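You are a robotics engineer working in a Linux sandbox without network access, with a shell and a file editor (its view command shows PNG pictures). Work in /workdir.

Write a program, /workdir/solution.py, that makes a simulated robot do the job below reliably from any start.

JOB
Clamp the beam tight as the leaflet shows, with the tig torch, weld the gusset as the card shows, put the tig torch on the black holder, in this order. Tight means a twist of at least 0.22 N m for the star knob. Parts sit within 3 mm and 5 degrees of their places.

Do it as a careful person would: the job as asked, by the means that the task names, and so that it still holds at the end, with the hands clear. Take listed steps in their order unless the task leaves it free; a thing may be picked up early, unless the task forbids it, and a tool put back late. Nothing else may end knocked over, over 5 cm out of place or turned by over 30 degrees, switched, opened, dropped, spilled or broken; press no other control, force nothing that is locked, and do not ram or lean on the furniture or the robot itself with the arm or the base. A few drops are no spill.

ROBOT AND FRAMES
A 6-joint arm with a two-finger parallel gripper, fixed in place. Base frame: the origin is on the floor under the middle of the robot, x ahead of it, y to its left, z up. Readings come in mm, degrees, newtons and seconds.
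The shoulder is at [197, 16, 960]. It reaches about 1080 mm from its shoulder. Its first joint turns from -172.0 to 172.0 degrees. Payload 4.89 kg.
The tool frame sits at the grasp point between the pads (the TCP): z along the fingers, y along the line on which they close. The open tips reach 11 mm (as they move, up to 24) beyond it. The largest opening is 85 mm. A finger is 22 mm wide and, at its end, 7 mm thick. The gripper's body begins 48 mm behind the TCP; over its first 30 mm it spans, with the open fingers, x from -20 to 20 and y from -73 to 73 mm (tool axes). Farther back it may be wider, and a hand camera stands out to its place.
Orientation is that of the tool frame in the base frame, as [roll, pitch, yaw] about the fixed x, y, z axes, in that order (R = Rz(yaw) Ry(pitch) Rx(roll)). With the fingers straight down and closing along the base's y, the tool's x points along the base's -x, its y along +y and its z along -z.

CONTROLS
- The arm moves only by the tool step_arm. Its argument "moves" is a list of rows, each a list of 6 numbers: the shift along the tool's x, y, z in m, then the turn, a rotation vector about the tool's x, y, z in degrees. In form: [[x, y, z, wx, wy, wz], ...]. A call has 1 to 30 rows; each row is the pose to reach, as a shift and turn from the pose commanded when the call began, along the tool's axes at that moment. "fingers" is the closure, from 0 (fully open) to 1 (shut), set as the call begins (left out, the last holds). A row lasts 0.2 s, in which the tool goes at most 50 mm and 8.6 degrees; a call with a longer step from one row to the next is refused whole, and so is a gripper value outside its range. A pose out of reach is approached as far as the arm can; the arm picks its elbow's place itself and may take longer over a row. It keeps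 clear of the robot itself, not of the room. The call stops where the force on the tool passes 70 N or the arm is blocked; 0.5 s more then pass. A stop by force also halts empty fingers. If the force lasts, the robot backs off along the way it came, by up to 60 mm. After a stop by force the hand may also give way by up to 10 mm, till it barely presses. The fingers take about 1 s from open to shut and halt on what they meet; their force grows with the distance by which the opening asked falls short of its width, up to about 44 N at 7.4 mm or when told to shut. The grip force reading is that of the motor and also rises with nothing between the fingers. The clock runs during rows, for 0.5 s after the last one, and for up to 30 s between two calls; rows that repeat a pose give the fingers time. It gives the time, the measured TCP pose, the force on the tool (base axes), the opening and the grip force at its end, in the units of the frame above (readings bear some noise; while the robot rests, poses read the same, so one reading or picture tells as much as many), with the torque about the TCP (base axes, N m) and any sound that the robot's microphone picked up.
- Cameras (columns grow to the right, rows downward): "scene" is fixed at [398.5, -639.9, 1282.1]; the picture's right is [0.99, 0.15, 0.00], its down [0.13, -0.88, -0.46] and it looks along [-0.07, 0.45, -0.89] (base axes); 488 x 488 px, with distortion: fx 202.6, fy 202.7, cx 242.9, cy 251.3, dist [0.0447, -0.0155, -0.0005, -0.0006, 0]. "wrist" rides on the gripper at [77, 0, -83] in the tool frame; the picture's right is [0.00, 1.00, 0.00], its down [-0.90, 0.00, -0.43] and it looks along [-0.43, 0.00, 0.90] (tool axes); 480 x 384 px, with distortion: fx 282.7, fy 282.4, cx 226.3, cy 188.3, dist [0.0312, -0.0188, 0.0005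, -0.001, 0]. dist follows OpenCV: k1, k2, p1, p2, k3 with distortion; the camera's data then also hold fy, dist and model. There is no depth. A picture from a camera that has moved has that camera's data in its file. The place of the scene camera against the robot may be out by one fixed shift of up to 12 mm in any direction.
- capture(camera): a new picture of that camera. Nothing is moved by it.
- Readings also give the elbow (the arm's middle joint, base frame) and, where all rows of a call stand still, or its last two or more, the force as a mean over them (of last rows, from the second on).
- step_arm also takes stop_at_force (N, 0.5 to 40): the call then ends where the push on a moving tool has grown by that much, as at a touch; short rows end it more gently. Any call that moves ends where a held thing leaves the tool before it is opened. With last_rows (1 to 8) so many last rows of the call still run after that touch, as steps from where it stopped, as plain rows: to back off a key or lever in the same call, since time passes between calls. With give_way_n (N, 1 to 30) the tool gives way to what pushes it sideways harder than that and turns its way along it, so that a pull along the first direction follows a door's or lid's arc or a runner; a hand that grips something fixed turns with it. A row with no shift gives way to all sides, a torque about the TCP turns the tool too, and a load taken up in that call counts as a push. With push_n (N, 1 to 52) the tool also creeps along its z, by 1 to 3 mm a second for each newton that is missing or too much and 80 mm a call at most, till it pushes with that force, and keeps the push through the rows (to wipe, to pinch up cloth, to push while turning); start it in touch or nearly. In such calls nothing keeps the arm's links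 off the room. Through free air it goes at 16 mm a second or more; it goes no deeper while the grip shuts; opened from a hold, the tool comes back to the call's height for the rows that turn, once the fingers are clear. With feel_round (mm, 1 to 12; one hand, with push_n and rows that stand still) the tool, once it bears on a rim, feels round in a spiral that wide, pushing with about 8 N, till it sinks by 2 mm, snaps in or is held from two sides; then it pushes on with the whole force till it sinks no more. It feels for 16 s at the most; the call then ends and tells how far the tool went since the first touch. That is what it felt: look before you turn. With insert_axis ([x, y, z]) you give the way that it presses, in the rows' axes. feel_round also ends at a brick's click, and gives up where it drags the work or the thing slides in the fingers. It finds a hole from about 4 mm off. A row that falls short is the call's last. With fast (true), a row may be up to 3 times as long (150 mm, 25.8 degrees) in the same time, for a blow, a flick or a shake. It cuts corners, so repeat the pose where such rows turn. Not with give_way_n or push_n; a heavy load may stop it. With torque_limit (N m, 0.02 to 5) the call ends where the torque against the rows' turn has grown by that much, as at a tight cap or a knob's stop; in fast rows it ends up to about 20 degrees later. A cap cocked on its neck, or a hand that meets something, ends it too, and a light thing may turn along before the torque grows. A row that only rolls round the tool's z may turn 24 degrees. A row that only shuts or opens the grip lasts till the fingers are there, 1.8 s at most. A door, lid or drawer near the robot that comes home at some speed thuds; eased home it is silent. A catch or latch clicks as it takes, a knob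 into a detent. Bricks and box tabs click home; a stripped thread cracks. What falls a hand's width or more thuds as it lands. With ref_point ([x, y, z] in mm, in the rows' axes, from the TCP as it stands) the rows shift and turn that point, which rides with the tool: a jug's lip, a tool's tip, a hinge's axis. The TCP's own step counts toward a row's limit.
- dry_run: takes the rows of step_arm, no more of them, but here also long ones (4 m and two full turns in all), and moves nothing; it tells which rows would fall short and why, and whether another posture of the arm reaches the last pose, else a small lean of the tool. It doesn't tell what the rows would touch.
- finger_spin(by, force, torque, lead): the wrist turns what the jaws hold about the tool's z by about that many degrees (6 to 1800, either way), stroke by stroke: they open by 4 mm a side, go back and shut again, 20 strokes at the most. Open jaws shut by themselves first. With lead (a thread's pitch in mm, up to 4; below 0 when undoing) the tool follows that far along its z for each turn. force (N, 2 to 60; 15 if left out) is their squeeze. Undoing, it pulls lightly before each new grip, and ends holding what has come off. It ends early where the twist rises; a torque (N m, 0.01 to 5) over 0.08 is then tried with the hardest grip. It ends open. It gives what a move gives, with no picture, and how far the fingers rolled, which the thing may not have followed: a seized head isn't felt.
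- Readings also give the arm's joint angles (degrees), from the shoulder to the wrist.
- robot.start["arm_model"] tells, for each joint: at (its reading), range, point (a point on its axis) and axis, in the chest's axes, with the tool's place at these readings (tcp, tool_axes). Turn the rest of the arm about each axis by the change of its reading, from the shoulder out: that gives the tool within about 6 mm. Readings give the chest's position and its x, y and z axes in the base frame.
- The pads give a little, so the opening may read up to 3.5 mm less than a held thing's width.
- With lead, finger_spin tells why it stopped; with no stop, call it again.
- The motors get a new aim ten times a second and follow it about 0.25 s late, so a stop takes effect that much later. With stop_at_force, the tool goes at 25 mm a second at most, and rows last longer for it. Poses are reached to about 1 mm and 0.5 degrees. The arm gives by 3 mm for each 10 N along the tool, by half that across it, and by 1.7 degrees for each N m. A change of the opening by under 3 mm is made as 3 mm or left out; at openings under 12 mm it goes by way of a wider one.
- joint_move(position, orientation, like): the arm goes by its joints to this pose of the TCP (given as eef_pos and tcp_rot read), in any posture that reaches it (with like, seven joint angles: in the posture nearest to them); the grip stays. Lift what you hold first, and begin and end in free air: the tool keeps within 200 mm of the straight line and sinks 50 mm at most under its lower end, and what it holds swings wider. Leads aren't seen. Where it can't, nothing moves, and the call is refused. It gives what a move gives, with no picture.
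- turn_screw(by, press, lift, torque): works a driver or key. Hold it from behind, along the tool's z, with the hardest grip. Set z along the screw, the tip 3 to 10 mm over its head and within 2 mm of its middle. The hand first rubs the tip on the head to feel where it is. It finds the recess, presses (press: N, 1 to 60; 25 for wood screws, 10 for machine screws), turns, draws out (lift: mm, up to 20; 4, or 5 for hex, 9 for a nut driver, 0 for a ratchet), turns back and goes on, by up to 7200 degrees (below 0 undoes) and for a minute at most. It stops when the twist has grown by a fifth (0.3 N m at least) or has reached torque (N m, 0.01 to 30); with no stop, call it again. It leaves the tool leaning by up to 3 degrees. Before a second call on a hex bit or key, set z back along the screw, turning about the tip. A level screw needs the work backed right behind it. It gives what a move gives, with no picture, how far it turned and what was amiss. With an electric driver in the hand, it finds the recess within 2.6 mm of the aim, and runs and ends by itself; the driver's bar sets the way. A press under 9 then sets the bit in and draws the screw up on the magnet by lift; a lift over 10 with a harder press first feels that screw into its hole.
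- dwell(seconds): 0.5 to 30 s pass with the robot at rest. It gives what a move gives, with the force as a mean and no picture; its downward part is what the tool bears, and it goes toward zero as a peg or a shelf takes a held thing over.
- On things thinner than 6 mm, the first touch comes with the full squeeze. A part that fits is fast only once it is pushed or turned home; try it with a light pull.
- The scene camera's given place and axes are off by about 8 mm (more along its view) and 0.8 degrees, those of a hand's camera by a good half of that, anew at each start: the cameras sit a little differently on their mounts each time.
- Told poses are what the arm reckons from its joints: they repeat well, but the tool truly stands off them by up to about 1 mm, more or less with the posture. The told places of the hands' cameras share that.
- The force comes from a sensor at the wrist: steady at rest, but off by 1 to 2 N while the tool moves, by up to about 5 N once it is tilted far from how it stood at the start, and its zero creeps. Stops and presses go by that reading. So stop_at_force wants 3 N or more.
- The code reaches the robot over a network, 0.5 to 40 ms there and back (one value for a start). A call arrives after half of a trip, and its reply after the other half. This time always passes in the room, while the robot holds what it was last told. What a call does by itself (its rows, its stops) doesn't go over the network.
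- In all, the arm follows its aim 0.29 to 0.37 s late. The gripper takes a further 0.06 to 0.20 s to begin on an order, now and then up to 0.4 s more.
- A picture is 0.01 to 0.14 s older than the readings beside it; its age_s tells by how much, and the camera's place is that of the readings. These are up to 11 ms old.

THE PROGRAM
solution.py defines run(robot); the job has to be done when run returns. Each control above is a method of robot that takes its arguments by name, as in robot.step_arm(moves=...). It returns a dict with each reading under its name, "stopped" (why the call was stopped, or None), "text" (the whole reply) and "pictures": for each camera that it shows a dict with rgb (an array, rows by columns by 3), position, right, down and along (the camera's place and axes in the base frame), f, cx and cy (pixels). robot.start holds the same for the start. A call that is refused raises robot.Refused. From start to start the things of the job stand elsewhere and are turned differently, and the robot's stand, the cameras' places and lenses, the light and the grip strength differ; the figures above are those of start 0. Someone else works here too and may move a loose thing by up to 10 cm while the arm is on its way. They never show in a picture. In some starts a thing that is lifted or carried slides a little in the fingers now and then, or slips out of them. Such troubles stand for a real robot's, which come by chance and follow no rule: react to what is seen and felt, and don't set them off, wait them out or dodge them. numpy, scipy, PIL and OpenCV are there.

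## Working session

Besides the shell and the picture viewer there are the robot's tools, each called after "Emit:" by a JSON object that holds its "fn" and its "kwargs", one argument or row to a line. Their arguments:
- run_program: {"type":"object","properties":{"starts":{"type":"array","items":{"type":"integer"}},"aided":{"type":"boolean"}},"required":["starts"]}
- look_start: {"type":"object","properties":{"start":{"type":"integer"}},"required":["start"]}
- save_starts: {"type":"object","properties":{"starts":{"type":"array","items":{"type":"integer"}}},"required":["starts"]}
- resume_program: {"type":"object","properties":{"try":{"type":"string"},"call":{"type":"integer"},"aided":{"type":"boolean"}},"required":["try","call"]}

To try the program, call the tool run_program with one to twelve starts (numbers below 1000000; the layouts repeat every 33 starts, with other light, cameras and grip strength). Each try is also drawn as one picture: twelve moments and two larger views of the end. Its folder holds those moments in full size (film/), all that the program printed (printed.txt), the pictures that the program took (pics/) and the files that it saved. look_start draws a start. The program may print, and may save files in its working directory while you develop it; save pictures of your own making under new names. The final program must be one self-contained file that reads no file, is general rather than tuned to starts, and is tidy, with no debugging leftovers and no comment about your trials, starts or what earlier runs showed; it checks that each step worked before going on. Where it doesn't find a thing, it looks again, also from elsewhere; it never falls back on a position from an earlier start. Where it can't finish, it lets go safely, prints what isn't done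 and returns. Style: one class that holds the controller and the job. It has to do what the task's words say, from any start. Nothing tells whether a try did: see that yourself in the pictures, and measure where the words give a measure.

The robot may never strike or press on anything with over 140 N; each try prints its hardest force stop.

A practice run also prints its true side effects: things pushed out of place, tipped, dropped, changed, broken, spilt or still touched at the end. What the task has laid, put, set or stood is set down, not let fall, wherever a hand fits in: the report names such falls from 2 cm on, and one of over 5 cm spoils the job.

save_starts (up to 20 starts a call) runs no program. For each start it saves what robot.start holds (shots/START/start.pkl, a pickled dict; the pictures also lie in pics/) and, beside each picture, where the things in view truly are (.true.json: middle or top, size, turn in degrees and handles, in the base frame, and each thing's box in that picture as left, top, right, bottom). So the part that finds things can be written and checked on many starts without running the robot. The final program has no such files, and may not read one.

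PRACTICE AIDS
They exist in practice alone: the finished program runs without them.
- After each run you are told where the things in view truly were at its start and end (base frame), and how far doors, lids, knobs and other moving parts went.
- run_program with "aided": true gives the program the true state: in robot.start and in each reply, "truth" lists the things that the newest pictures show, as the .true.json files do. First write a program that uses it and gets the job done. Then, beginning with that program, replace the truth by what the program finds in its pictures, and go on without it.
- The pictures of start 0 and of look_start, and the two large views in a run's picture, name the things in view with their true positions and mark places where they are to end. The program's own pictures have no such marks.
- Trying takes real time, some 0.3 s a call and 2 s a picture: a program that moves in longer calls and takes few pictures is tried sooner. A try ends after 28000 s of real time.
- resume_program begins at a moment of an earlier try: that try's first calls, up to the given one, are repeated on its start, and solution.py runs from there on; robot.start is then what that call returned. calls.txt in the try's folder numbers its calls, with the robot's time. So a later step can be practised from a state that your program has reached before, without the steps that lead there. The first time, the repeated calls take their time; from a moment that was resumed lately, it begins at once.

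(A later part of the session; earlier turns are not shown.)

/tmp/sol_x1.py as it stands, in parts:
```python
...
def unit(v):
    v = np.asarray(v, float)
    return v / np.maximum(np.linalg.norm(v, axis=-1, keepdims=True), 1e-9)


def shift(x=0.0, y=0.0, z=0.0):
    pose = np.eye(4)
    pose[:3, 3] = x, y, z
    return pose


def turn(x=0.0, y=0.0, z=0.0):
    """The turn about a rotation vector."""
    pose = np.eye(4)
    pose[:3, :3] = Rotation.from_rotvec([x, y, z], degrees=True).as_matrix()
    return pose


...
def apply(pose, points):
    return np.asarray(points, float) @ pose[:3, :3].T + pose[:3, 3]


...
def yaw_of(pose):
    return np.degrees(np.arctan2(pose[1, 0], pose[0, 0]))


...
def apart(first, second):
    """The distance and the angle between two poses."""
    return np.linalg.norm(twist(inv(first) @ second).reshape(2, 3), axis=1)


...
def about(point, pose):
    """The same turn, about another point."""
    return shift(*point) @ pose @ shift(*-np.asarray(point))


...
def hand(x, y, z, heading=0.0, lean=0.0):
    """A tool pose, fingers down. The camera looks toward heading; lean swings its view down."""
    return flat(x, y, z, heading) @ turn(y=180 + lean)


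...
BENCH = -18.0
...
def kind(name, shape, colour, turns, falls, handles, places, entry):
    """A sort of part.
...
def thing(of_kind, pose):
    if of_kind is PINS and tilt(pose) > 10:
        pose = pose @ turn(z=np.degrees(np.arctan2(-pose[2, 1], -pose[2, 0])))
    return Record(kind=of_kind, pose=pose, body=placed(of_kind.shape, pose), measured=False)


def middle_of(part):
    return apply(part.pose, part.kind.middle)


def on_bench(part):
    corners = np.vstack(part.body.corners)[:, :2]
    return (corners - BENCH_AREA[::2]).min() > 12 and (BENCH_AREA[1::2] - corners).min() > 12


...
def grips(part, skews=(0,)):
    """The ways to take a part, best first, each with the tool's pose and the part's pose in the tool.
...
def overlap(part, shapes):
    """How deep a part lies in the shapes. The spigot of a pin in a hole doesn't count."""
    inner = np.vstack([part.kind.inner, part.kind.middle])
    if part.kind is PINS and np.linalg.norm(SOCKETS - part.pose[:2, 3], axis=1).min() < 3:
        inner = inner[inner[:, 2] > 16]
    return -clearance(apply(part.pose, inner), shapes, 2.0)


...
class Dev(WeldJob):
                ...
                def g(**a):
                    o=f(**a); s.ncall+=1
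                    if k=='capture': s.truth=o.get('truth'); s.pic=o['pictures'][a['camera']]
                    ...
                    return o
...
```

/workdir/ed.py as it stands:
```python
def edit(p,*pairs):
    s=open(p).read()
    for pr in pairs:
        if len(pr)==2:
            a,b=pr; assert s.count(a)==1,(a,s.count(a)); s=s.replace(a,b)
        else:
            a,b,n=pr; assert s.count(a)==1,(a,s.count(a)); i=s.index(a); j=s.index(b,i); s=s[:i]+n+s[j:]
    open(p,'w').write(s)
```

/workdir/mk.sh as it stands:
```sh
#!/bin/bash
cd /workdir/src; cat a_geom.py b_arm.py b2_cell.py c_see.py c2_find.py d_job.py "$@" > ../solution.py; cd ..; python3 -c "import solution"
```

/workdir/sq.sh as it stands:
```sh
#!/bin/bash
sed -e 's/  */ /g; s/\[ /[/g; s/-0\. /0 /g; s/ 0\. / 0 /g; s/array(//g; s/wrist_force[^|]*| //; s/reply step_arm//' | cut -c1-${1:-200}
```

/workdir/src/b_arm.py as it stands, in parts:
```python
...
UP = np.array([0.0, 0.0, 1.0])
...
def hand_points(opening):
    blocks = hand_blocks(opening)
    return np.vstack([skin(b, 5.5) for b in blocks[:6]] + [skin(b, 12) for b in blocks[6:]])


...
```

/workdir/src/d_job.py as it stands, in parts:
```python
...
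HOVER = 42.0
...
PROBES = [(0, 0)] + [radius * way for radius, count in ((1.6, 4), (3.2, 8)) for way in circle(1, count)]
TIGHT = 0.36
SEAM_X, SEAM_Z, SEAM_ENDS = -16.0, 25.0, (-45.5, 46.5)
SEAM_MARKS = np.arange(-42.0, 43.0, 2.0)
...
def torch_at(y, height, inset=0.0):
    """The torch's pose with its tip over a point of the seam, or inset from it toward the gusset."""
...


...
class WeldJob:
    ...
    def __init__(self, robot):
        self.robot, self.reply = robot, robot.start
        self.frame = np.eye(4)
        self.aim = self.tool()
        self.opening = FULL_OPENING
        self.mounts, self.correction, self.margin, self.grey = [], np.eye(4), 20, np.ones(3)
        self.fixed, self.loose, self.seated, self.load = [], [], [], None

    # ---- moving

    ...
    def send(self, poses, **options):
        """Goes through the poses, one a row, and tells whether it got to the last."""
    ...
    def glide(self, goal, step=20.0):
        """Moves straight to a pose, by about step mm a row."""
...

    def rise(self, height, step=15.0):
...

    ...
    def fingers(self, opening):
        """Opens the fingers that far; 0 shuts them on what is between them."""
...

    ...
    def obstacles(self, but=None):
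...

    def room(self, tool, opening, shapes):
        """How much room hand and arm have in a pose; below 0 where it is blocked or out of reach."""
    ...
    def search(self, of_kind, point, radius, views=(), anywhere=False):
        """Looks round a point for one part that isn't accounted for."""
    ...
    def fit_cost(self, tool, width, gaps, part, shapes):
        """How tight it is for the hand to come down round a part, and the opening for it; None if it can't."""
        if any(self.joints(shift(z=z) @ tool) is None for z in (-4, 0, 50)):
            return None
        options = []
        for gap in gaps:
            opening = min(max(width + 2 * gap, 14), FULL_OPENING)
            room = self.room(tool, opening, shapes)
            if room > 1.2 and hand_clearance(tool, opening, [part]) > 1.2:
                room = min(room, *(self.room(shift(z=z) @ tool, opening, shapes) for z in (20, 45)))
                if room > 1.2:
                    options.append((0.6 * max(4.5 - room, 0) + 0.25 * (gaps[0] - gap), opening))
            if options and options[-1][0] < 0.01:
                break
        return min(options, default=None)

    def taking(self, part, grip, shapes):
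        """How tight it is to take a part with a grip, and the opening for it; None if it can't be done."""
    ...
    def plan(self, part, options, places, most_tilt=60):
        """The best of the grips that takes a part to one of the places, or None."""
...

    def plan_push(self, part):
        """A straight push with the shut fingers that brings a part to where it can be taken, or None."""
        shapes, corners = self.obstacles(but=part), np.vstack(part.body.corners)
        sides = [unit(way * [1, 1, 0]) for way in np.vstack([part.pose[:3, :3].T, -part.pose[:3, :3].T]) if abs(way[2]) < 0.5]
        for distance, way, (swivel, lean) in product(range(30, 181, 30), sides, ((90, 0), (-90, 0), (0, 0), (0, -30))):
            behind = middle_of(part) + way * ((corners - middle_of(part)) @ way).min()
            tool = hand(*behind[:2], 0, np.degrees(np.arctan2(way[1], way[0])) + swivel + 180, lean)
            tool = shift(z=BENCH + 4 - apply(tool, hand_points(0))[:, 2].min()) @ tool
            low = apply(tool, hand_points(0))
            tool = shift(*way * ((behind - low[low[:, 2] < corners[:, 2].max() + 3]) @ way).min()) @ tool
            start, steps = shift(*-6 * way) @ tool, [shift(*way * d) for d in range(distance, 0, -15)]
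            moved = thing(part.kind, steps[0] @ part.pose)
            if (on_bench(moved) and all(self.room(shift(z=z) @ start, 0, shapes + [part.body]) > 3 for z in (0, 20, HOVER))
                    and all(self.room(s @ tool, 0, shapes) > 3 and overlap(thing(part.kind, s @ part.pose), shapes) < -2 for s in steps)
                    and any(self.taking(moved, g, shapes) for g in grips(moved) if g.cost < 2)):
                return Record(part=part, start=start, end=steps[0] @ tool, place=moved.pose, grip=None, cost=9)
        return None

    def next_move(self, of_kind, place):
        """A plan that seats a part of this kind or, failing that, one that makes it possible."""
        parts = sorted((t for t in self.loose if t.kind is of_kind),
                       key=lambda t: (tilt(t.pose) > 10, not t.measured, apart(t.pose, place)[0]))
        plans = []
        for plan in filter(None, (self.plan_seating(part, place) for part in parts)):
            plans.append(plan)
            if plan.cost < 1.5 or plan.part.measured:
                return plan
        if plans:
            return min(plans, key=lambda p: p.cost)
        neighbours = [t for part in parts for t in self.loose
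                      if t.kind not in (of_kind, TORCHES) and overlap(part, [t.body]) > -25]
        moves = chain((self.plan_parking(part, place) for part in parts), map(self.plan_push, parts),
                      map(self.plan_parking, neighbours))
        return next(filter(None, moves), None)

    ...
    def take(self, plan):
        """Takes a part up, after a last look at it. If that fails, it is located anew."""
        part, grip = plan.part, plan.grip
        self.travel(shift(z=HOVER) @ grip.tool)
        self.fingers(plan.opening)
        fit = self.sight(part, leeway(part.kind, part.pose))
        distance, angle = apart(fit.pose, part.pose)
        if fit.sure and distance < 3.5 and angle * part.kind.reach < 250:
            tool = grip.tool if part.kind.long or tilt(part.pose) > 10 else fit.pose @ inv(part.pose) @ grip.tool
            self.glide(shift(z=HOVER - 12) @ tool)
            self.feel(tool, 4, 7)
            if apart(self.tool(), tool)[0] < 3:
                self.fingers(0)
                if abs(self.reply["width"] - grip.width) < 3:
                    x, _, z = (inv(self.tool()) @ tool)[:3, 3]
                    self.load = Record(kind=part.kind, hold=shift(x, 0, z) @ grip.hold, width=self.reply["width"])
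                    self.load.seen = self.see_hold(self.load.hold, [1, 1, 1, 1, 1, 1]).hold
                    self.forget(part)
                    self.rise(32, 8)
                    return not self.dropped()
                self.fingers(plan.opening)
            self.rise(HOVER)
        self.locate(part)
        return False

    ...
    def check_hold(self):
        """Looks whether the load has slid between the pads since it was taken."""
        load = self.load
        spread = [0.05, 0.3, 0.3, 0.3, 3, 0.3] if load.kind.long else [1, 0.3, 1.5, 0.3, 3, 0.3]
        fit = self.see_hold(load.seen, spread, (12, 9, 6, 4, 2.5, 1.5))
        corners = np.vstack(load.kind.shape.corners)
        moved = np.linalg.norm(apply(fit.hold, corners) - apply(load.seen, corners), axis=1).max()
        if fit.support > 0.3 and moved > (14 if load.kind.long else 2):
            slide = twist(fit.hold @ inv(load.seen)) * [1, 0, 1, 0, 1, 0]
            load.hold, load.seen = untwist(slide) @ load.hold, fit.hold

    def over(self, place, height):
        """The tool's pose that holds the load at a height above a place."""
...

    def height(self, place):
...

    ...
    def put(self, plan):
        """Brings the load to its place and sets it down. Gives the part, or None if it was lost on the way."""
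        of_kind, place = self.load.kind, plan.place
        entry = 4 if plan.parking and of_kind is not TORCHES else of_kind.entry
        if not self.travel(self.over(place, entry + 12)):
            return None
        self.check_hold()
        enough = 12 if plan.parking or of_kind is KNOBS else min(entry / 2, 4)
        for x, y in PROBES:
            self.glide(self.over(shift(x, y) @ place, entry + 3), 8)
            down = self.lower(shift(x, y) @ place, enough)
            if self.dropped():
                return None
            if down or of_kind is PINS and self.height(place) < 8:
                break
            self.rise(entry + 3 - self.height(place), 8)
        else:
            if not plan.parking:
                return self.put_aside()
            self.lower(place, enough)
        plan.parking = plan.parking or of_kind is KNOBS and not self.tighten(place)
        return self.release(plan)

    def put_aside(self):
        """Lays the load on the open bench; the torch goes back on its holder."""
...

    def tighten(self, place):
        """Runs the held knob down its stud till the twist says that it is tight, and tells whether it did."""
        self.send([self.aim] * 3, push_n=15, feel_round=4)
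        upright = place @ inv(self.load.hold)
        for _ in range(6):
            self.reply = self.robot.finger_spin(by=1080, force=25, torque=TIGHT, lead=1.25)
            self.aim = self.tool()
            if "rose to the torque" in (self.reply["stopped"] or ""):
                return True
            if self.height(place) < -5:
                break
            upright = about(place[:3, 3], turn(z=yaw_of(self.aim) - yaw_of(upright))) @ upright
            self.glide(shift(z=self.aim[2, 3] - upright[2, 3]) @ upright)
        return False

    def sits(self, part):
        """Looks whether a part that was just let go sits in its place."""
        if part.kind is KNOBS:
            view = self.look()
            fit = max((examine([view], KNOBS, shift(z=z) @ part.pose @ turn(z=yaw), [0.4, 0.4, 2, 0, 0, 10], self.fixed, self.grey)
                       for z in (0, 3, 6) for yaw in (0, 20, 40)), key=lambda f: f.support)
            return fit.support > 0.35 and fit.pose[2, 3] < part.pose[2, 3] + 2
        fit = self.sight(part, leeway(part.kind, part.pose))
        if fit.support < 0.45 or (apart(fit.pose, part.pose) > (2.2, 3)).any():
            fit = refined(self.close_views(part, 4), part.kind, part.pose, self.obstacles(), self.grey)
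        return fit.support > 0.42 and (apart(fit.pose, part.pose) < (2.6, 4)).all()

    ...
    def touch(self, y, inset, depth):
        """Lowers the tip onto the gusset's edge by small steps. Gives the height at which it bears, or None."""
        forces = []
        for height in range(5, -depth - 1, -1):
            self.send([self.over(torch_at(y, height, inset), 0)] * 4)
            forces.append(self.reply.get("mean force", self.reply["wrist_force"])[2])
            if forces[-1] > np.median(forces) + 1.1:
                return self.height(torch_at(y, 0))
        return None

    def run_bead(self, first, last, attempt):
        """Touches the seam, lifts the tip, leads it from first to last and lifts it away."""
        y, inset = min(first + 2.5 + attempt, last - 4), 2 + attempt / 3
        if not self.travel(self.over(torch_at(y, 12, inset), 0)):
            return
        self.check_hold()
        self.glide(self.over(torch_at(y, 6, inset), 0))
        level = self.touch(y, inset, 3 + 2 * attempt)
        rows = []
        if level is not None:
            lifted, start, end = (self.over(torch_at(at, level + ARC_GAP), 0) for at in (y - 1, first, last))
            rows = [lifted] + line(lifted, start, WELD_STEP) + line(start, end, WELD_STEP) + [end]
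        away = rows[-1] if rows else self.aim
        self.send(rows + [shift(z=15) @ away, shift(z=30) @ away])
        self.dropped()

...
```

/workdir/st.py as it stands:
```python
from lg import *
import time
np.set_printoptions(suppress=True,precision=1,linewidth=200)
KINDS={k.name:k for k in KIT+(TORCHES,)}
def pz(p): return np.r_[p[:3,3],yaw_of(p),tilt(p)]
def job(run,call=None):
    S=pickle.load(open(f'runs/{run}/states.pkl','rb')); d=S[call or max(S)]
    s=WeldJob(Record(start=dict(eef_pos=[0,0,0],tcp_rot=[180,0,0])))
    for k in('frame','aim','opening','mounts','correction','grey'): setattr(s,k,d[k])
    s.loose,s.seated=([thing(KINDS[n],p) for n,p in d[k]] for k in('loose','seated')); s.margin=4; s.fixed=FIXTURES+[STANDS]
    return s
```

View /workdir/v/a.png

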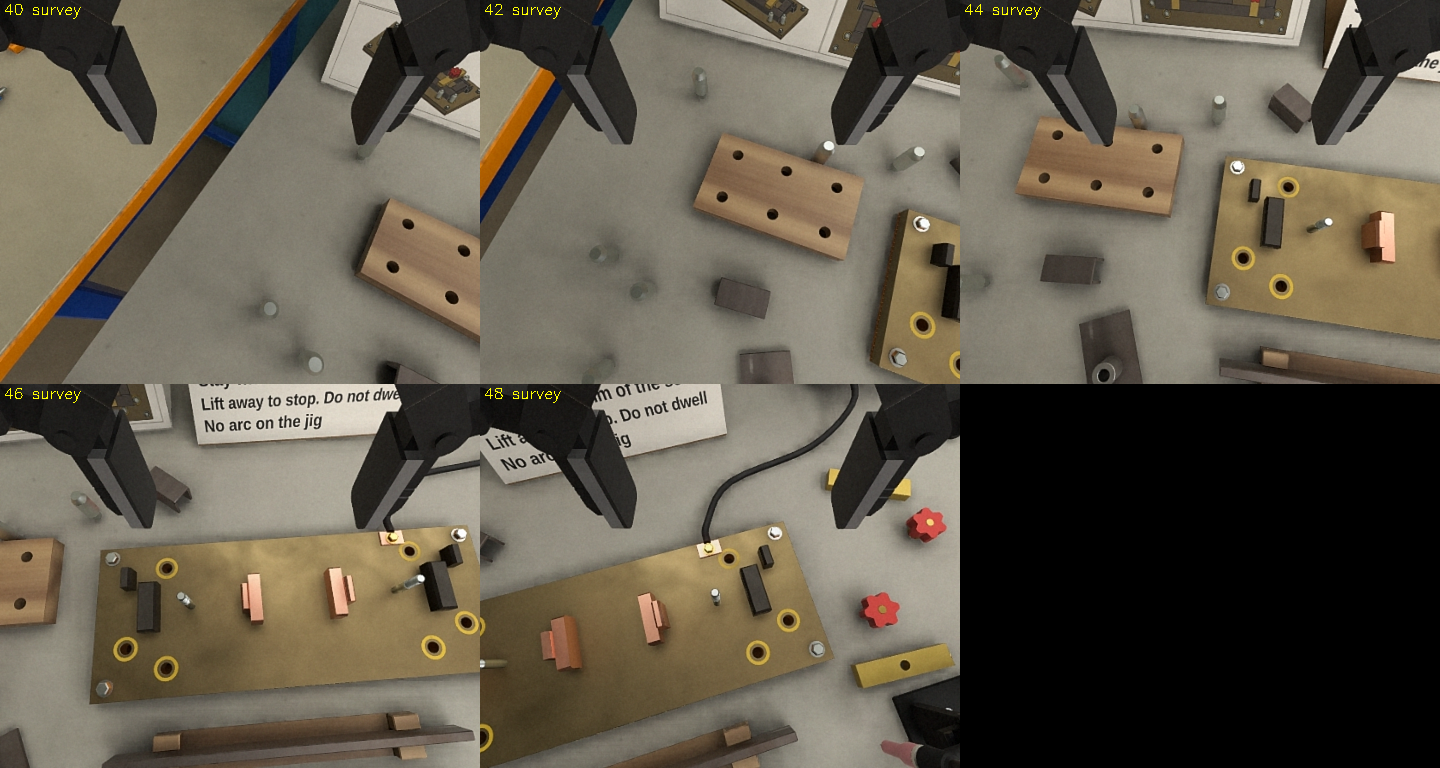

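```bash
cd /workdir && python3 - <<'E'
from ed import edit
edit('src/d_job.py',
('    def plan_push','    def next_move','''    def pusher(self, part, way, swivel, lean):
        """The pose in which the shut fingers just touch a part from behind."""
        corners = np.vstack(part.body.corners)
        behind = middle_of(part) + way * ((corners - middle_of(part)) @ way).min()
        tool = hand(*behind[:2], 0, np.degrees(np.arctan2(way[1], way[0])) + swivel + 180, lean)
        tool = shift(z=BENCH + 3.5 - apply(tool, hand_points(0))[:, 2].min()) @ tool
        low = apply(tool, hand_points(0))
        low = low[low[:, 2] < corners[:, 2].max() + 3]
        side = np.cross(UP, way)
        return shift(*way * ((behind - low) @ way).min() + side * ((behind - low) @ side).mean()) @ tool

    def plan_push(self, part):
        """A straight push with the shut fingers that brings a part to where it is easy to take, or None."""
        shapes, plans = self.obstacles(but=part), []
        ways = [unit(way * [1, 1, 0]) for way in np.vstack([part.pose[:3, :3].T, -part.pose[:3, :3].T]) if abs(way[2]) < 0.5]
        for way, (swivel, lean) in product(ways, [(0, 0), (0, -30), *product((90, -90), (0, 15, -15))]):
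            tool = self.pusher(part, way, swivel, lean)
            start = shift(*-6 * way) @ tool
            if any(self.room(shift(z=z) @ start, 0, shapes + [part.body]) < 2.5 for z in (0, 20, HOVER)):
                continue
            for distance in range(15, 211, 15):
                step = shift(*way * distance)
                moved = thing(part.kind, step @ part.pose)
                if not on_bench(moved) or self.room(step @ tool, 0, shapes) < 2.5 or overlap(moved, shapes) > -2:
                    break
                costs = (g.cost + g.taking[0] for g in islice(grips(moved), 30) if self.taking(moved, g, shapes))
                cost = min(islice(costs, 3), default=9) + distance / 100 + abs(lean) / 30 + (swivel == 0) / 2
                plans.append(Record(part=part, start=start, end=step @ tool, place=moved.pose, grip=None, cost=cost + 2))
        return min(plans, key=lambda p: p.cost, default=None)

'''),
("""        self.fixed, self.loose, self.seated, self.load = [], [], [], None
""","""        self.fixed, self.loose, self.seated, self.load = [], [], [], None
        self.setbacks = []
"""),
("""        return min(options, default=None)

    def taking""","""        setbacks = sum((apart(tool, pose) < (20, 15)).all() for pose in self.setbacks)
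        return min(((cost + 2 * setbacks, opening) for cost, opening in options), default=None)

    def taking"""),
("""                self.fingers(plan.opening)
            self.rise(HOVER)
""","""                self.fingers(plan.opening)
            self.setbacks.append(tool)
            self.rise(HOVER)
"""),
("""            if not plan.parking:
                return self.put_aside()
""","""            if not plan.parking:
                self.setbacks.append(self.over(place, 0))
                return self.put_aside()
"""),
('    def tighten','    def sits','''    def tighten(self, place):
        """Runs the held knob down its stud till the twist says that it is tight, and tells whether it did."""
        self.send([self.aim] * 3, push_n=15, feel_round=4)
        upright = self.over(place, self.height(place))
        for _ in range(4):
            self.reply = self.robot.finger_spin(by=1080, force=25, torque=TIGHT, lead=PITCH)
            self.aim = self.tool()
            if "rose to the torque" in (self.reply["stopped"] or ""):
                return True
            drop = self.reply.get("fingers rolled", 0) / 360 * PITCH
            upright = shift(z=-drop) @ about(place[:3, 3], turn(z=yaw_of(self.aim) - yaw_of(upright))) @ upright
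            self.glide(upright)
        return False

'''),
("TIGHT = 0.36\n","TIGHT, PITCH = 0.36, 1.25\n"),
("""        spread = [0.05, 0.3, 0.3, 0.3, 3, 0.3] if load.kind.long else [1, 0.3, 1.5, 0.3, 3, 0.3]
""","""        spread = [0.05 if load.kind.long else 1, 0.3, 0.2 if load.kind.reach > 80 else 1.5, 0.3, 3, 0.3]
"""),
("""        for height in range(5, -depth - 1, -1):
""","""        for height in (12, 9, 7, *range(5, -depth - 1, -1)):
"""),
("""        self.glide(self.over(torch_at(y, 6, inset), 0))
""",""),
)
E
cat > tb.py <<'E'
from st import *
s=job('019_start22')
t=s.loose[1]; t0=time.time(); p=s.plan_push(t); print(pz(p.place),pz(p.start),p.cost,time.time()-t0)
E
python3 tb.py
```

```text
[-111.4 -415.9  -18.   176.6    0. ] [ -98.6 -198.2    9.6   -3.4    0. ] 3.5 35.310237884521484
```

```bash
cd /workdir && python3 - <<'E'
from ed import edit
edit('src/d_job.py',
('''                costs = (g.cost''','        return min(plans, key=lambda p: p.cost, default=None)','''                costs = [g.cost + g.taking[0] for g in islice((g for g in grips(moved)[:30] if self.taking(moved, g, shapes)), 3)]
                if costs:
                    plans.append(Record(part=part, start=start, end=step @ tool, place=moved.pose, grip=None,
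                                        cost=2 + min(costs) + distance / 100 + abs(lean) / 30 + (swivel == 0) / 2))
'''))
E
./mk.sh dev.py; cat > rep.sh <<'E'
#!/bin/bash
# unusual lines of a dev log
python3 - "$@" <<'P' | ./sq.sh ${W:-210}
import sys,re
for f in sys.argv[1:]:
    print('##',f)
    for l in open(f'runs/{f}/dev.txt'):
        l=l.rstrip()
        nums=lambda s:[float(x) for x in re.findall(r'-?\d+\.?\d*',s)]
        show=False
        if re.search(r'\]  \. ',l) or '=====' in l or ' cal ' in l: continue
        if 'survey' in l: show=True
        elif '] plan' in l: show='PARK' in l or 'PUSH' in l or float(re.search(r' c([\d.]+)',l)[1])>2.5
        elif '] locate' in l: show='WIDE' in l
        elif 'hover' in l or '  sits' in l:
            d=nums(l[l.index(' d['):]); show=max(map(abs,d[:3]))>1.6 or max(map(abs,d[3:6]))>2.5 or d[6]<0.42
        elif 'grasped' in l or ' held ' in l and 'thing left' not in l:
            t=nums(l[l.index('true'):])if 'true' in l else [0]*5
            show='CHANGED' in l or (max(map(abs,t[:3]))>2.2+('w 22' in l) or abs(t[3]-t[4])>2.5)
        elif ' take ' in l: show='False' in l
        elif 'felt at' in l: show=False
        elif ' lower ' in l:
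            d=nums(l[l.index('lower'):]); show='False' in l or (abs(d[2])>1.6 and not 5<d[2]<8) or max(abs(d[0]),abs(d[1]))>1.6
        elif 'reply' in l: show=not('rolled' in l and ('stopped' not in l or 'rose to the torque' in l) and 'heard' not in l or 'sank and bears' in l)
        elif 'seam' in l:
            d=nums(l[l.index('seam'):]); l=l[:l.index('seam')]+f'seam {min(d)}..{max(d)}'; show=True
        elif 'TIGHT' in l: show='False' in l or abs(float(l.split()[-1]))>2.5
        else: show=True
        if show: print(l)
P
E
chmod +x rep.sh; ./rep.sh 019_start1 019_start22
```

```text
## 019_start1
[114 t=168] survey missing [] [('pin', [-143.1, 29.9, -15.3, -179.7, 61.7]))] 221
[189 t=293] plan pin [-143.1 29.9 -15.3 -179.7 61.7] c3.6 lean 30/32 skew 0 open 30/24 8s
[198 t=318] plan pin [-144. 29.6 -14.5 -179.8 60.5] c3.2 lean 30/31 skew 0 open 30/24 7s
[210 t=347] lower True [-0.3 0.1 1.7 -0.1 0.1 0.2]
[352 t=750] TIGHT True h 4.0
[373 t=943] TIGHT True h 5.0
[391 t=972] seam 51.0..68.0
[393 t=974] held [0.1 0.3 -3.9 0 -0.4 -0.1] sup 0.41 w 22.0 true [-2.9 -0.1 -0.3] tilt 0/0 CHANGED
[398 t=981] touch (-43.0, 2.0, 3) 2.963693639956915 [0.02, 0.53, -0.09] [-14.4 -42.8 28. ]
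[403 t=1000] seam 157.0..205.0
[405 t=1004] held [0.3 0.2 -1.1 0.1 -0.3 -0.2] sup 0.47 w 22.0 true [-2.6 0.3 3.7] tilt 1/0
[408 t=1010] lower True [0.3 -0.2 4. -0.3 -0.1 0 ]
## 019_start22
[66 t=88] survey missing [] [] 96
[242 t=407] plan PARK [-60. -370. -18. 154.6 0 ] strap [97.7 -315.8 -18. 154.6 0 ] c2.9 lean 20/20 skew 15 open 43/30 39s
[247 t=448] plan PARK [-60. -370. -18. 154.5 0 ] strap [98.2 -315.7 -18. 154.5 0 ] c2.9 lean 20/20 skew 15 open 43/30 8s
```

Emit:
{"fn": "run_program", "kwargs": {
  "starts": [4,22,31,2,18,24],
  "aided": true
}}

```text
start 4: the program ran to its end; ended at 804 s after 351 calls; force stops 0; side effects: none; picture: runs/022_start4/film.png
truly, at the start (base frame, mm): locating pin middle [647.0, 32.0, 762.0], turned 162.0 degrees; locating pin middle [970.0, 161.0, 762.0], turned -153.0 degrees; locating pin middle [916.0, -56.0, 748.0], turned 86.0 degrees; locating pin middle [764.0, 111.0, 762.0], turned 5.0 degrees; locating pin middle [973.0, -20.0, 762.0], turned 41.0 degrees; locating pin middle [724.0, 55.0, 762.0], turned -156.0 degrees; short square tube middle [614.0, -266.0, 752.0], turned -96.0 degrees; flat bar middle [675.0, -230.0, 756.0], turned -90.0 degrees; channel rib middle [942.0, -282.0, 752.0], turned 179.0 degrees; channel rib middle [797.0, 214.0, 752.0], turned 54.0 degrees; gusset middle [640.0, -27.0, 753.0], turned 3.0 degrees; clamp strap middle [847.0, -654.0, 746.0], turned -144.0 degrees; clamp strap middle [701.0, -463.0, 746.0], turned 179.0 degrees; star knob middle [935.0, -564.0, 752.0], turned -14.0 degrees; star knob middle [791.0, -518.0, 752.0], turned -71.0 degrees; tig torch middle [645.0, -547.0, 805.0], turned -90.0 degrees
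truly, at the end (base frame, mm): locating pin middle [772.0, -418.0, 767.0], turned 103.0 degrees; locating pin middle [773.0, -80.0, 767.0], turned -161.0 degrees; locating pin middle [751.0, -120.0, 767.0], turned 42.0 degrees; locating pin middle [751.0, -380.0, 767.0], turned -33.0 degrees; locating pin middle [852.0, -379.0, 767.0], turned -79.0 degrees; short square tube middle [772.0, -248.0, 770.0], turned -90.0 degrees; flat bar middle [839.0, -250.0, 770.0], turned -90.0 degrees; channel rib middle [809.0, -395.0, 770.0], turned -90.0 degrees; channel rib middle [809.0, -104.0, 770.0], turned -90.0 degrees; gusset middle [809.0, -249.0, 792.0], turned 90.0 degrees; clamp strap middle [810.0, -355.0, 789.0], turned -90.0 degrees; clamp strap middle [809.0, -145.0, 789.0], turned -90.0 degrees; star knob middle [935.0, -564.0, 752.0], turned -14.0 degrees; star knob middle [810.0, -355.0, 807.0], turned -99.0 degrees; tig torch middle [645.0, -549.0, 805.0], turned -89.0 degrees; black holder top [645.0, -545.0, 760.0], turned 90.0 degrees
Stopped because no star knob is to be had. Not done: clamping the beam, welding the gusset, putting the tig torch on its holder.

start 22: the program ran to its end; ended at 2314 s after 1071 calls; force stops 0; side effects: none; picture: runs/022_start22/film.png
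truly, at the start (base frame, mm): locating pin middle [904.0, 200.0, 762.0], turned -160.0 degrees; locating pin middle [928.0, 115.0, 762.0], turned -72.0 degrees; locating pin middle [942.0, 355.0, 762.0], turned -8.0 degrees; locating pin middle [641.0, 329.0, 762.0], turned -172.0 degrees; locating pin middle [714.0, 322.0, 762.0], turned 170.0 degrees; locating pin middle [731.0, 370.0, 762.0], turned 160.0 degrees; short square tube middle [618.0, -70.0, 752.0], turned -92.0 degrees; flat bar middle [675.0, -80.0, 756.0], turned -90.0 degrees; channel rib middle [950.0, 31.0, 752.0], turned -40.0 degrees; channel rib middle [739.0, 233.0, 752.0], turned -176.0 degrees; gusset middle [657.0, 178.0, 753.0], turned 23.0 degrees; clamp strap middle [900.0, -416.0, 746.0], turned -25.0 degrees; clamp strap middle [699.0, -366.0, 746.0], turned -3.0 degrees; star knob middle [756.0, -360.0, 752.0], turned 27.0 degrees; star knob middle [829.0, -448.0, 752.0], turned -71.0 degrees; tig torch middle [645.0, -397.0, 805.0], turned -90.0 degrees
truly, at the end (base frame, mm): locating pin middle [751.0, 31.0, 767.0], turned -16.0 degrees; locating pin middle [772.0, 70.0, 767.0], turned 55.0 degrees; short square tube middle [772.0, -98.0, 770.0], turned -90.0 degrees; channel rib middle [810.0, 46.0, 770.0], turned 90.0 degrees; clamp strap middle [810.0, -205.0, 789.0], turned 90.0 degrees; star knob middle [810.0, -205.0, 807.0], turned 31.0 degrees; tig torch middle [675.0, -407.0, 796.0], turned -111.0 degrees; leaflet middle [1134.0, 242.0, 873.0], turned -88.0 degrees
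Stopped because the tig torch couldn't be taken. Not done: welding the gusset, putting the tig torch on its holder.

start 31: the program ran to its end; ended at 2261 s after 1071 calls; force stops 0; side effects: none; picture: runs/022_start31/film.png
truly, at the start (base frame, mm): locating pin middle [713.0, -361.0, 762.0], turned -124.0 degrees; locating pin middle [783.0, -518.0, 762.0], turned -160.0 degrees; locating pin middle [600.0, -330.0, 762.0], turned 55.0 degrees; locating pin middle [644.0, -419.0, 762.0], turned -84.0 degrees; locating pin middle [366.0, -524.0, 748.0], turned 42.0 degrees; locating pin middle [442.0, -375.0, 762.0], turned -13.0 degrees; short square tube middle [280.0, -568.0, 752.0], turned -130.0 degrees; flat bar middle [228.0, -762.0, 752.0], turned 39.0 degrees; channel rib middle [528.0, -330.0, 752.0], turned 107.0 degrees; channel rib middle [710.0, -427.0, 752.0], turned -136.0 degrees; gusset middle [492.0, -477.0, 753.0], turned -116.0 degrees; clamp strap middle [280.0, -1003.0, 746.0], turned -51.0 degrees; clamp strap middle [125.0, -998.0, 746.0], turned -164.0 degrees; star knob middle [140.0, -725.0, 752.0], turned 143.0 degrees; star knob middle [183.0, -921.0, 752.0], turned 19.0 degrees; tig torch middle [69.0, -843.0, 805.0], turned -135.0 degrees
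truly, at the end (base frame, mm): locating pin middle [489.0, -603.0, 767.0], turned 131.0 degrees; locating pin middle [517.0, -687.0, 767.0], turned 109.0 degrees; locating pin middle [262.0, -800.0, 767.0], turned -58.0 degrees; locating pin middle [446.0, -616.0, 767.0], turned -33.0 degrees; short square tube middle [370.0, -722.0, 770.0], turned -135.0 degrees; flat bar middle [417.0, -770.0, 770.0], turned 45.0 degrees; channel rib middle [294.0, -853.0, 770.0], turned 45.0 degrees; channel rib middle [498.0, -647.0, 770.0], turned -135.0 degrees; gusset middle [396.0, -749.0, 792.0], turned -135.0 degrees; clamp strap middle [469.0, -675.0, 789.0], turned 45.0 degrees; clamp strap middle [321.0, -824.0, 789.0], turned -135.0 degrees; star knob middle [322.0, -824.0, 807.0], turned 96.0 degrees; star knob middle [470.0, -675.0, 808.0], turned 100.0 degrees; tig torch middle [69.0, -843.0, 805.0], turned -135.0 degrees; leaflet middle [865.0, -745.0, 873.0], turned -133.0 degrees
The pin slipped out of the fingers.
The pin slipped out of the fingers.
Stopped because the tig torch couldn't be taken. Not done: welding the gusset, putting the tig torch on its holder.

start 2: the program ran to its end; ended at 1149 s after 425 calls; force stops 0; side effects: none; picture: runs/022_start2/film.png
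truly, at the start (base frame, mm): locating pin middle [634.0, -91.0, 762.0], turned -95.0 degrees; locating pin middle [745.0, 69.0, 762.0], turned 14.0 degrees; locating pin middle [768.0, 143.0, 762.0], turned -139.0 degrees; locating pin middle [532.0, 8.0, 762.0], turned 43.0 degrees; locating pin middle [867.0, -95.0, 762.0], turned 49.0 degrees; locating pin middle [652.0, -224.0, 749.0], turned -81.0 degrees; short square tube middle [578.0, -192.0, 752.0], turned -85.0 degrees; flat bar middle [625.0, -280.0, 756.0], turned -90.0 degrees; channel rib middle [674.0, 115.0, 752.0], turned -26.0 degrees; channel rib middle [678.0, -25.0, 752.0], turned 139.0 degrees; gusset middle [589.0, 118.0, 753.0], turned -104.0 degrees; clamp strap middle [673.0, -609.0, 746.0], turned -9.0 degrees; clamp strap middle [887.0, -299.0, 746.0], turned 26.0 degrees; star knob middle [541.0, -536.0, 752.0], turned -68.0 degrees; star knob middle [796.0, -643.0, 752.0], turned -167.0 degrees; tig torch middle [595.0, -597.0, 805.0], turned -90.0 degrees
truly, at the end (base frame, mm): locating pin middle [723.0, -469.0, 767.0], turned -177.0 degrees; locating pin middle [802.0, -170.0, 767.0], turned 22.0 degrees; locating pin middle [723.0, -131.0, 767.0], turned 110.0 degrees; locating pin middle [702.0, -429.0, 767.0], turned -17.0 degrees; locating pin middle [803.0, -429.0, 767.0], turned -11.0 degrees; locating pin middle [701.0, -170.0, 767.0], turned 85.0 degrees; short square tube middle [723.0, -300.0, 770.0], turned -90.0 degrees; flat bar middle [790.0, -300.0, 770.0], turned -90.0 degrees; channel rib middle [761.0, -155.0, 770.0], turned 90.0 degrees; channel rib middle [760.0, -445.0, 770.0], turned 90.0 degrees; gusset middle [760.0, -300.0, 792.0], turned -90.0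 degrees; clamp strap middle [761.0, -195.0, 789.0], turned 90.0 degrees; clamp strap middle [761.0, -405.0, 789.0], turned -90.0 degrees; star knob middle [760.0, -405.0, 808.0], turned -29.0 degrees; star knob middle [760.0, -195.0, 807.0], turned -158.0 degrees; tig torch middle [596.0, -598.0, 805.0], turned -90.0 degrees
The beam is clamped, the gusset is welded and the tig torch is on its holder.

start 18: the program ran to its end; ended at 723 s after 336 calls; force stops 3, the hardest at 80 N; side effects: none; picture: runs/022_start18/film.png
truly, at the start (base frame, mm): locating pin middle [362.0, 716.0, 762.0], turned -143.0 degrees; locating pin middle [96.0, 675.0, 762.0], turned -69.0 degrees; locating pin middle [117.0, 425.0, 762.0], turned -77.0 degrees; locating pin middle [215.0, 579.0, 762.0], turned 31.0 degrees; locating pin middle [292.0, 702.0, 762.0], turned 84.0 degrees; locating pin middle [166.0, 533.0, 762.0], turned 41.0 degrees; short square tube middle [393.0, 207.0, 752.0], turned -44.0 degrees; flat bar middle [454.0, 266.0, 752.0], turned -45.0 degrees; channel rib middle [411.0, 645.0, 752.0], turned -91.0 degrees; channel rib middle [165.0, 675.0, 752.0], turned -166.0 degrees; gusset middle [230.0, 482.0, 753.0], turned 19.0 degrees; clamp strap middle [637.0, 105.0, 746.0], turned -156.0 degrees; clamp strap middle [877.0, 248.0, 746.0], turned 30.0 degrees; star knob middle [690.0, 188.0, 752.0], turned -107.0 degrees; star knob middle [745.0, 124.0, 752.0], turned 28.0 degrees; tig torch middle [596.0, 34.0, 805.0], turned -45.0 degrees
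truly, at the end (base frame, mm): locating pin middle [368.0, 411.0, 767.0], turned -166.0 degrees; locating pin middle [440.0, 482.0, 767.0], turned -66.0 degrees; locating pin middle [356.0, 453.0, 767.0], turned 76.0 degrees; locating pin middle [552.0, 227.0, 767.0], turned -64.0 degrees; short square tube middle [475.0, 333.0, 770.0], turned -45.0 degrees; flat bar middle [522.0, 381.0, 770.0], turned -45.0 degrees; channel rib middle [604.0, 258.0, 770.0], turned 135.0 degrees; channel rib middle [398.0, 463.0, 770.0], turned -45.0 degrees; gusset middle [502.0, 360.0, 792.0], turned -45.0 degrees; clamp strap middle [575.0, 286.0, 789.0], turned 135.0 degrees; clamp strap middle [877.0, 248.0, 746.0], turned 30.0 degrees; star knob middle [690.0, 188.0, 752.0], turned -107.0 degrees; star knob middle [745.0, 124.0, 752.0], turned 28.0 degrees; tig torch middle [596.0, 34.0, 805.0], turned -45.0 degrees; weld card middle [733.0, 535.0, 851.0], turned -45.0 degrees; tig torch lead middle [938.0, 81.0, 754.0]
Stopped because the arm is blocked. Not done: clamping the beam, welding the gusset, putting the tig torch on its holder.

start 24: the program ran to its end; ended at 1173 s after 445 calls; force stops 0; side effects: none; picture: runs/022_start24/film.png
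truly, at the start (base frame, mm): locating pin middle [706.0, -444.0, 762.0], turned -97.0 degrees; locating pin middle [553.0, -521.0, 748.0], turned -132.0 degrees; locating pin middle [603.0, -438.0, 762.0], turned 10.0 degrees; locating pin middle [666.0, -480.0, 762.0], turned -38.0 degrees; locating pin middle [580.0, -514.0, 762.0], turned -147.0 degrees; locating pin middle [687.0, -184.0, 762.0], turned -21.0 degrees; short square tube middle [314.0, -323.0, 752.0], turned -133.0 degrees; flat bar middle [350.0, -392.0, 756.0], turned -135.0 degrees; channel rib middle [835.0, -296.0, 752.0], turned -105.0 degrees; channel rib middle [647.0, -390.0, 752.0], turned 32.0 degrees; gusset middle [575.0, -137.0, 753.0], turned 117.0 degrees; clamp strap middle [137.0, -681.0, 746.0], turned -67.0 degrees; clamp strap middle [223.0, -820.0, 746.0], turned 9.0 degrees; star knob middle [493.0, -670.0, 752.0], turned 161.0 degrees; star knob middle [350.0, -756.0, 752.0], turned 154.0 degrees; tig torch middle [104.0, -596.0, 805.0], turned -135.0 degrees
truly, at the end (base frame, mm): locating pin middle [298.0, -553.0, 767.0], turned -127.0 degrees; locating pin middle [481.0, -369.0, 767.0], turned -147.0 degrees; locating pin middle [553.0, -440.0, 767.0], turned 26.0 degrees; locating pin middle [285.0, -595.0, 767.0], turned -91.0 degrees; locating pin middle [369.0, -624.0, 767.0], turned -139.0 degrees; locating pin middle [525.0, -356.0, 767.0], turned -134.0 degrees; short square tube middle [406.0, -475.0, 770.0], turned -135.0 degrees; flat bar middle [452.0, -524.0, 770.0], turned -135.0 degrees; channel rib middle [328.0, -605.0, 770.0], turned -135.0 degrees; channel rib middle [535.0, -401.0, 770.0], turned -135.0 degrees; gusset middle [432.0,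 -502.0, 792.0], turned 45.0 degrees; clamp strap middle [505.0, -428.0, 789.0], turned 45.0 degrees; clamp strap middle [356.0, -577.0, 789.0], turned 45.0 degrees; star knob middle [357.0, -576.0, 808.0], turned 169.0 degrees; star knob middle [506.0, -428.0, 807.0], turned 158.0 degrees; tig torch middle [105.0, -595.0, 805.0], turned -135.0 degrees
The beam is clamped, the gusset is welded and the tig torch is on its holder.
```

```bash
cd /workdir; ./rep.sh 022_start4 022_start18 022_start2 022_start24; grep -v '^\[[0-9 t=]*\]  \.' runs/022_start18/dev.txt | tail -14 | ./sq.sh 260
```

```text
## 022_start4
[66 t=86] survey missing [] [('pin', [91.5, 194.7, -10. , -4. , 90. ]))] 135
[79 t=131] lower False [0.3 0.1 14.1 0.1 0.3 0.1]
[146 t=245] plan PARK [-82.5 261.9 -10. -4. 90. ] pin [91.5 194.7 -10. -4. 90. ] c0.0 lean 0/0 skew 0 open 30/24 4s
[155 t=263] plan PARK [-82.5 261.8 -10. -3.9 90. ] pin [91.8 194.7 -10. -3.9 90. ] c0.0 lean 0/0 skew 0 open 30/24 4s
[178 t=304] plan pin [-82.7 261.9 -10. -3.9 90. ] c6.6 lean 50/40 skew 0 open 30/24 5s
[193 t=332] sits pin d[2.6 0.1 0 0. 0 0 ] sup 0.81 col 0.75 seen 39
[202 t=349] SITS True d[-0.2 0.2 0 0.4 0.3 0 ] sup 0.78 col 0.59 seen 178
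[271 t=465] sits rib d[0.2 -2. 0 0. 0 -1.1] sup 0.71 col 0.83 seen 47
[306 t=528] plan strap [-101.2 -213.3 -18. -0.8 0 ] c6.6 lean 40/40 skew 0 open 31/30 4s
[311 t=547] plan strap [-101. -213.4 -18. -0.8 0 ] c6.5 lean 40/40 skew 0 open 36/30 4s
## 022_start18
[74 t=106] survey missing [] [] 116
[184 t=304] plan flat bar [-92.1 -33.1 -18. 179.9 0 ] c7.6 lean 10/10 skew 0 open 14/16 17s
[189 t=325] plan flat bar [-92.3 -33.8 -18. 180. 0 ] c7.6 lean 10/10 skew 0 open 14/16 12s
[235 t=419] sits rib d[-0.3 -1.7 0 0. 0 0.1] sup 0.67 col 0.79 seen 47
[270 t=485] plan PARK [150. -340. -18. 165.3 0 ] strap [194.2 -344.1 -18. 165.3 0 ] c7.5 lean 40/40 skew -30 open 52/30 9s
[275 t=506] plan PARK [150. -340. -18. 165.2 0 ] strap [194.2 -344.6 -18. 165.2 0 ] c7.5 lean 40/40 skew -30 open 52/30 12s
[288 t=552] take False 85.2
[288 t=552] plan PARK [150. -340. -18. 165.2 0 ] strap [194.4 -344.3 -18. 165.2 0 ] c7.6 lean 40/40 skew -30 open 52/30 11s
[301 t=597] take False 85.2
[301 t=597] plan PARK [150. -340. -18. 165.2 0 ] strap [194.2 -344.6 -18. 165.2 0 ] c9.5 lean 40/40 skew -30 open 52/30 10s
[314 t=641] take False 85.2
[314 t=641] plan PARK [150. -340. -18. 165.1 0 ] strap [194.3 -344.4 -18. 165.1 0 ] c9.6 lean 40/40 skew -30 open 52/30 11s
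[327 t=686] take False 85.2
[327 t=686] plan PARK [150. -340. -18. 165.1 0 ] strap [194.3 -344.5 -18. 165.1 0 ] c9.8 lean 40/40 skew 15 open 34/30 12s
[329 t=704]  eef_pos: [854.4, 292.8, 934.8] | tcp_rot: [-169.7, -41.7, -50.4] | width: 86.0 | stops so far: 1, the hardest at 74 N | stopped in row 10: the force on the tool passed its limit at 74 N (the readin
[331 t=708]  eef_pos: [850.9, 289.1, 898.4] | tcp_rot: [-176.1, -40.4, -46.6] | width: 86.0 | stops so far: 2, the hardest at 80 N | stopped in row 23: the force on the tool passed its limit at 80 N (the readin
[333 t=714]  eef_pos: [852.4, 298.0, 927.2] | tcp_rot: [-169.4, -41.7, -50.2] | width: 85.6 | stops so far: 3, the hardest at 80 N | stopped in row 24: the force on the tool passed its limit at 77 N (the readin
## 022_start2
[66 t=87] survey missing [] [('pin', [-76.1, 76.6, -10. , -178.3, 90. ]))] 118
[141 t=234] plan PARK [-187.5 -99.2 -10. -178.3 90. ] pin [-76.1 76.6 -10. -178.3 90. ] c0.9 lean 10/10 skew 0 open 30/24 12s
[150 t=264] plan PARK [-187.5 -100.1 -10. 159.6 90. ] pin [-75.7 76.1 -12.6 179.8 83.5] c0.6 lean 10/4 skew 0 open 30/24 13s
[173 t=315] plan pin [-188.7 -100.2 -10. 179.8 90. ] c6.9 lean 60/30 skew 0 open 30/24 7s
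[177 t=332] hover pin d[0. -1.6 -0.6 -3. 0 0. ] sup 0.45 col 0.80 seen 70
[289 t=527] plan strap [-79.1 -309.4 -18. 171.1 0 ] c8.1 lean 40/40 skew 0 open 36/30 3s
[294 t=541] plan strap [-79.1 -309.5 -18. 171. 0 ] c8.1 lean 40/40 skew 0 open 36/30 2s
[324 t=604]  eef_pos: [760.4, -404.7, 835.4] | tcp_rot: [-179.8, -1.2, 179.7] | mean force: [0.21, -0.31, 8.28] | width: 35.2 | the tool went since the first touch: [0.4, 0.0, -0.4]
[332 t=794] plan PARK [-60. -250. -18. 12.4 0 ] star knob [43.8 -343.4 -18. 12.4 0 ] c3.1 lean 20/20 skew -15 open 56/43 1s
[337 t=803] plan PARK [-60. -250. -18. 12.4 0 ] star knob [43.8 -343.6 -18. 12.4 0 ] c3.1 lean 20/20 skew -15 open 56/43 1s
[393 t=1086] seam 64.0..85.0
[406 t=1105] touch (-43.0, 2.0, 3) -1.2796077738606897 [-1.42, 0.44, 1.99] [-14.3 -43.2 24.1]
[411 t=1125] seam 143.0..166.0
## 022_start24
[66 t=86] survey missing [] [('pin', [84.9, 71.3, -10. , 2.5, 90. ]))] 123
[73 t=120] grasped [0 -0.2 -0.4 0.4 0 0. ] sup 0.54 w 15.7 true [21.8 -17. 14.2] tilt 90/0
[141 t=230] plan PARK [148.8 72.5 -10. -87.5 90. ] pin [84.9 71.3 -10. 2.5 90. ] c0.2 lean 0/0 skew 0 open 30/24 10s
[150 t=256] plan PARK [148.8 72.5 -10. -87.3 90. ] pin [85.4 71.2 -10. 2.7 90. ] c0.2 lean 0/0 skew 0 open 30/24 10s
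[160 t=281] held [-1.8 0 1. 0 6.8 0 ] sup 0.35 w 15.7 true [0.4 -0.4 -0.5] tilt 90/90 CHANGED
[173 t=301] plan pin [149.1 71.2 -10. -87.7 90. ] c6.7 lean 50/40 skew 0 open 30/24 11s
[186 t=334] lower True [0 0.1 2.2 -0.1 -0.4 0.2]
[189 t=336] sits pin d[2.6 -0.1 0 0. 0 0. ] sup 0.90 col 0.71 seen 41
[198 t=353] SITS True d[-0.4 -0.3 0 -0.4 0.6 0 ] sup 0.78 col 0.57 seen 181
[209 t=371] grasped [0.1 -0.4 1.3 -0.1 -0.3 -0.1] sup 0.73 w 24.9 true [-2.5 0 -0.9] tilt 0/0
[212 t=376] held [0.4 -0.2 0.1 0 -2.1 -0.1] sup 0.61 w 24.9 true [-2.5 0.1 0.1] tilt 1/0
[253 t=457] plan PARK [-60. 260. -18. 76.5 0 ] rib [82. 232.1 -18. 76.5 0 ] c3.1 lean 0/0 skew 15 open 70/56 12s
[258 t=479] plan PARK [-60. 260. -18. 76.5 0 ] rib [82. 232.2 -18. 76.5 0 ] c3.1 lean 0/0 skew 15 open 70/56 11s
[271 t=514] take False 84.7
[271 t=514] plan PARK [-60. 260. -18. 77. 0.] rib [82.7 231.9 -18. 77. 0 ] c4.0 lean 20/20 skew 0 open 62/56 14s
[412 t=1109] seam 56.0..84.0
[414 t=1111] held [-0.9 0 0 0.1 -1.3 0 ] sup 0.39 w 22.0 true [-0.4 -0.8 -1.4] tilt 0/0 CHANGED
[426 t=1129] touch (-43.0, 2.0, 3) -2.9574694845572367 [-0.47, -0.03, -0.88] [-14.1 -42.3 22.5]
[431 t=1149] seam 148.0..177.0
[301 t=597] plan PARK [150. -340. -18. 165.2 0 ] strap [194.2 -344.6 -18. 165.2 0 ] c9.5 lean 40/40 skew -30 open 52/30 10s
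[305 t=620] hover strap d[-0.2 0 0. 0 0. 0 ] sup 0.86 col 0.82 seen 118
[307 t=623] felt at [0.1 -1.2 8.5] F [-1.1 -1.1 1.7] T [11. -14. 9.]
[314 t=641] locate strap [194.2 -344.6 -18. 165.2 0 ] -> close [[194.3, -344.4, -18. , 165.1, 0 ])] d[0.4 -0.1 0 0. 0 -0.1] sup 0.72 col 0.54 seen 246
[314 t=641] take False 85.2
[314 t=641] plan PARK [150. -340. -18. 165.1 0 ] strap [194.3 -344.4 -18. 165.1 0 ] c9.6 lean 40/40 skew -30 open 52/30 11s
[318 t=662] hover strap d[0. 0.4 0 0. 0 0.1] sup 0.68 col 0.64 seen 111
[320 t=665] felt at [-0.1 -0.7 8.8] F [0.1 -0.9 1.1] T [6. -13. 9.]
[327 t=686] locate strap [194.3 -344.4 -18. 165.1 0 ] -> close [[194.3, -344.5, -18. , 165.1, 0 ])] d[0.3 0 0 0. 0 -0.1] sup 0.73 col 0.53 seen 246
[327 t=686] take False 85.2
[327 t=686] plan PARK [150. -340. -18. 165.1 0 ] strap [194.3 -344.5 -18. 165.1 0 ] c9.8 lean 40/40 skew 15 open 34/30 12s
[329 t=704]  eef_pos: [854.4, 292.8, 934.8] | tcp_rot: [-169.7, -41.7, -50.4] | width: 86.0 | stops so far: 1, the hardest at 74 N | stopped in row 10: the force on the tool passed its limit at 74 N (the readings are from after the stop); the commanded pose is
[331 t=708]  eef_pos: [850.9, 289.1, 898.4] | tcp_rot: [-176.1, -40.4, -46.6] | width: 86.0 | stops so far: 2, the hardest at 80 N | stopped in row 23: the force on the tool passed its limit at 80 N (the readings are from after the stop); the commanded pose is
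[333 t=714]  eef_pos: [852.4, 298.0, 927.2] | tcp_rot: [-169.4, -41.7, -50.2] | width: 85.6 | stops so far: 3, the hardest at 80 N | stopped in row 24: the force on the tool passed its limit at 77 N (the readings are from after the stop); the commanded pose is
```

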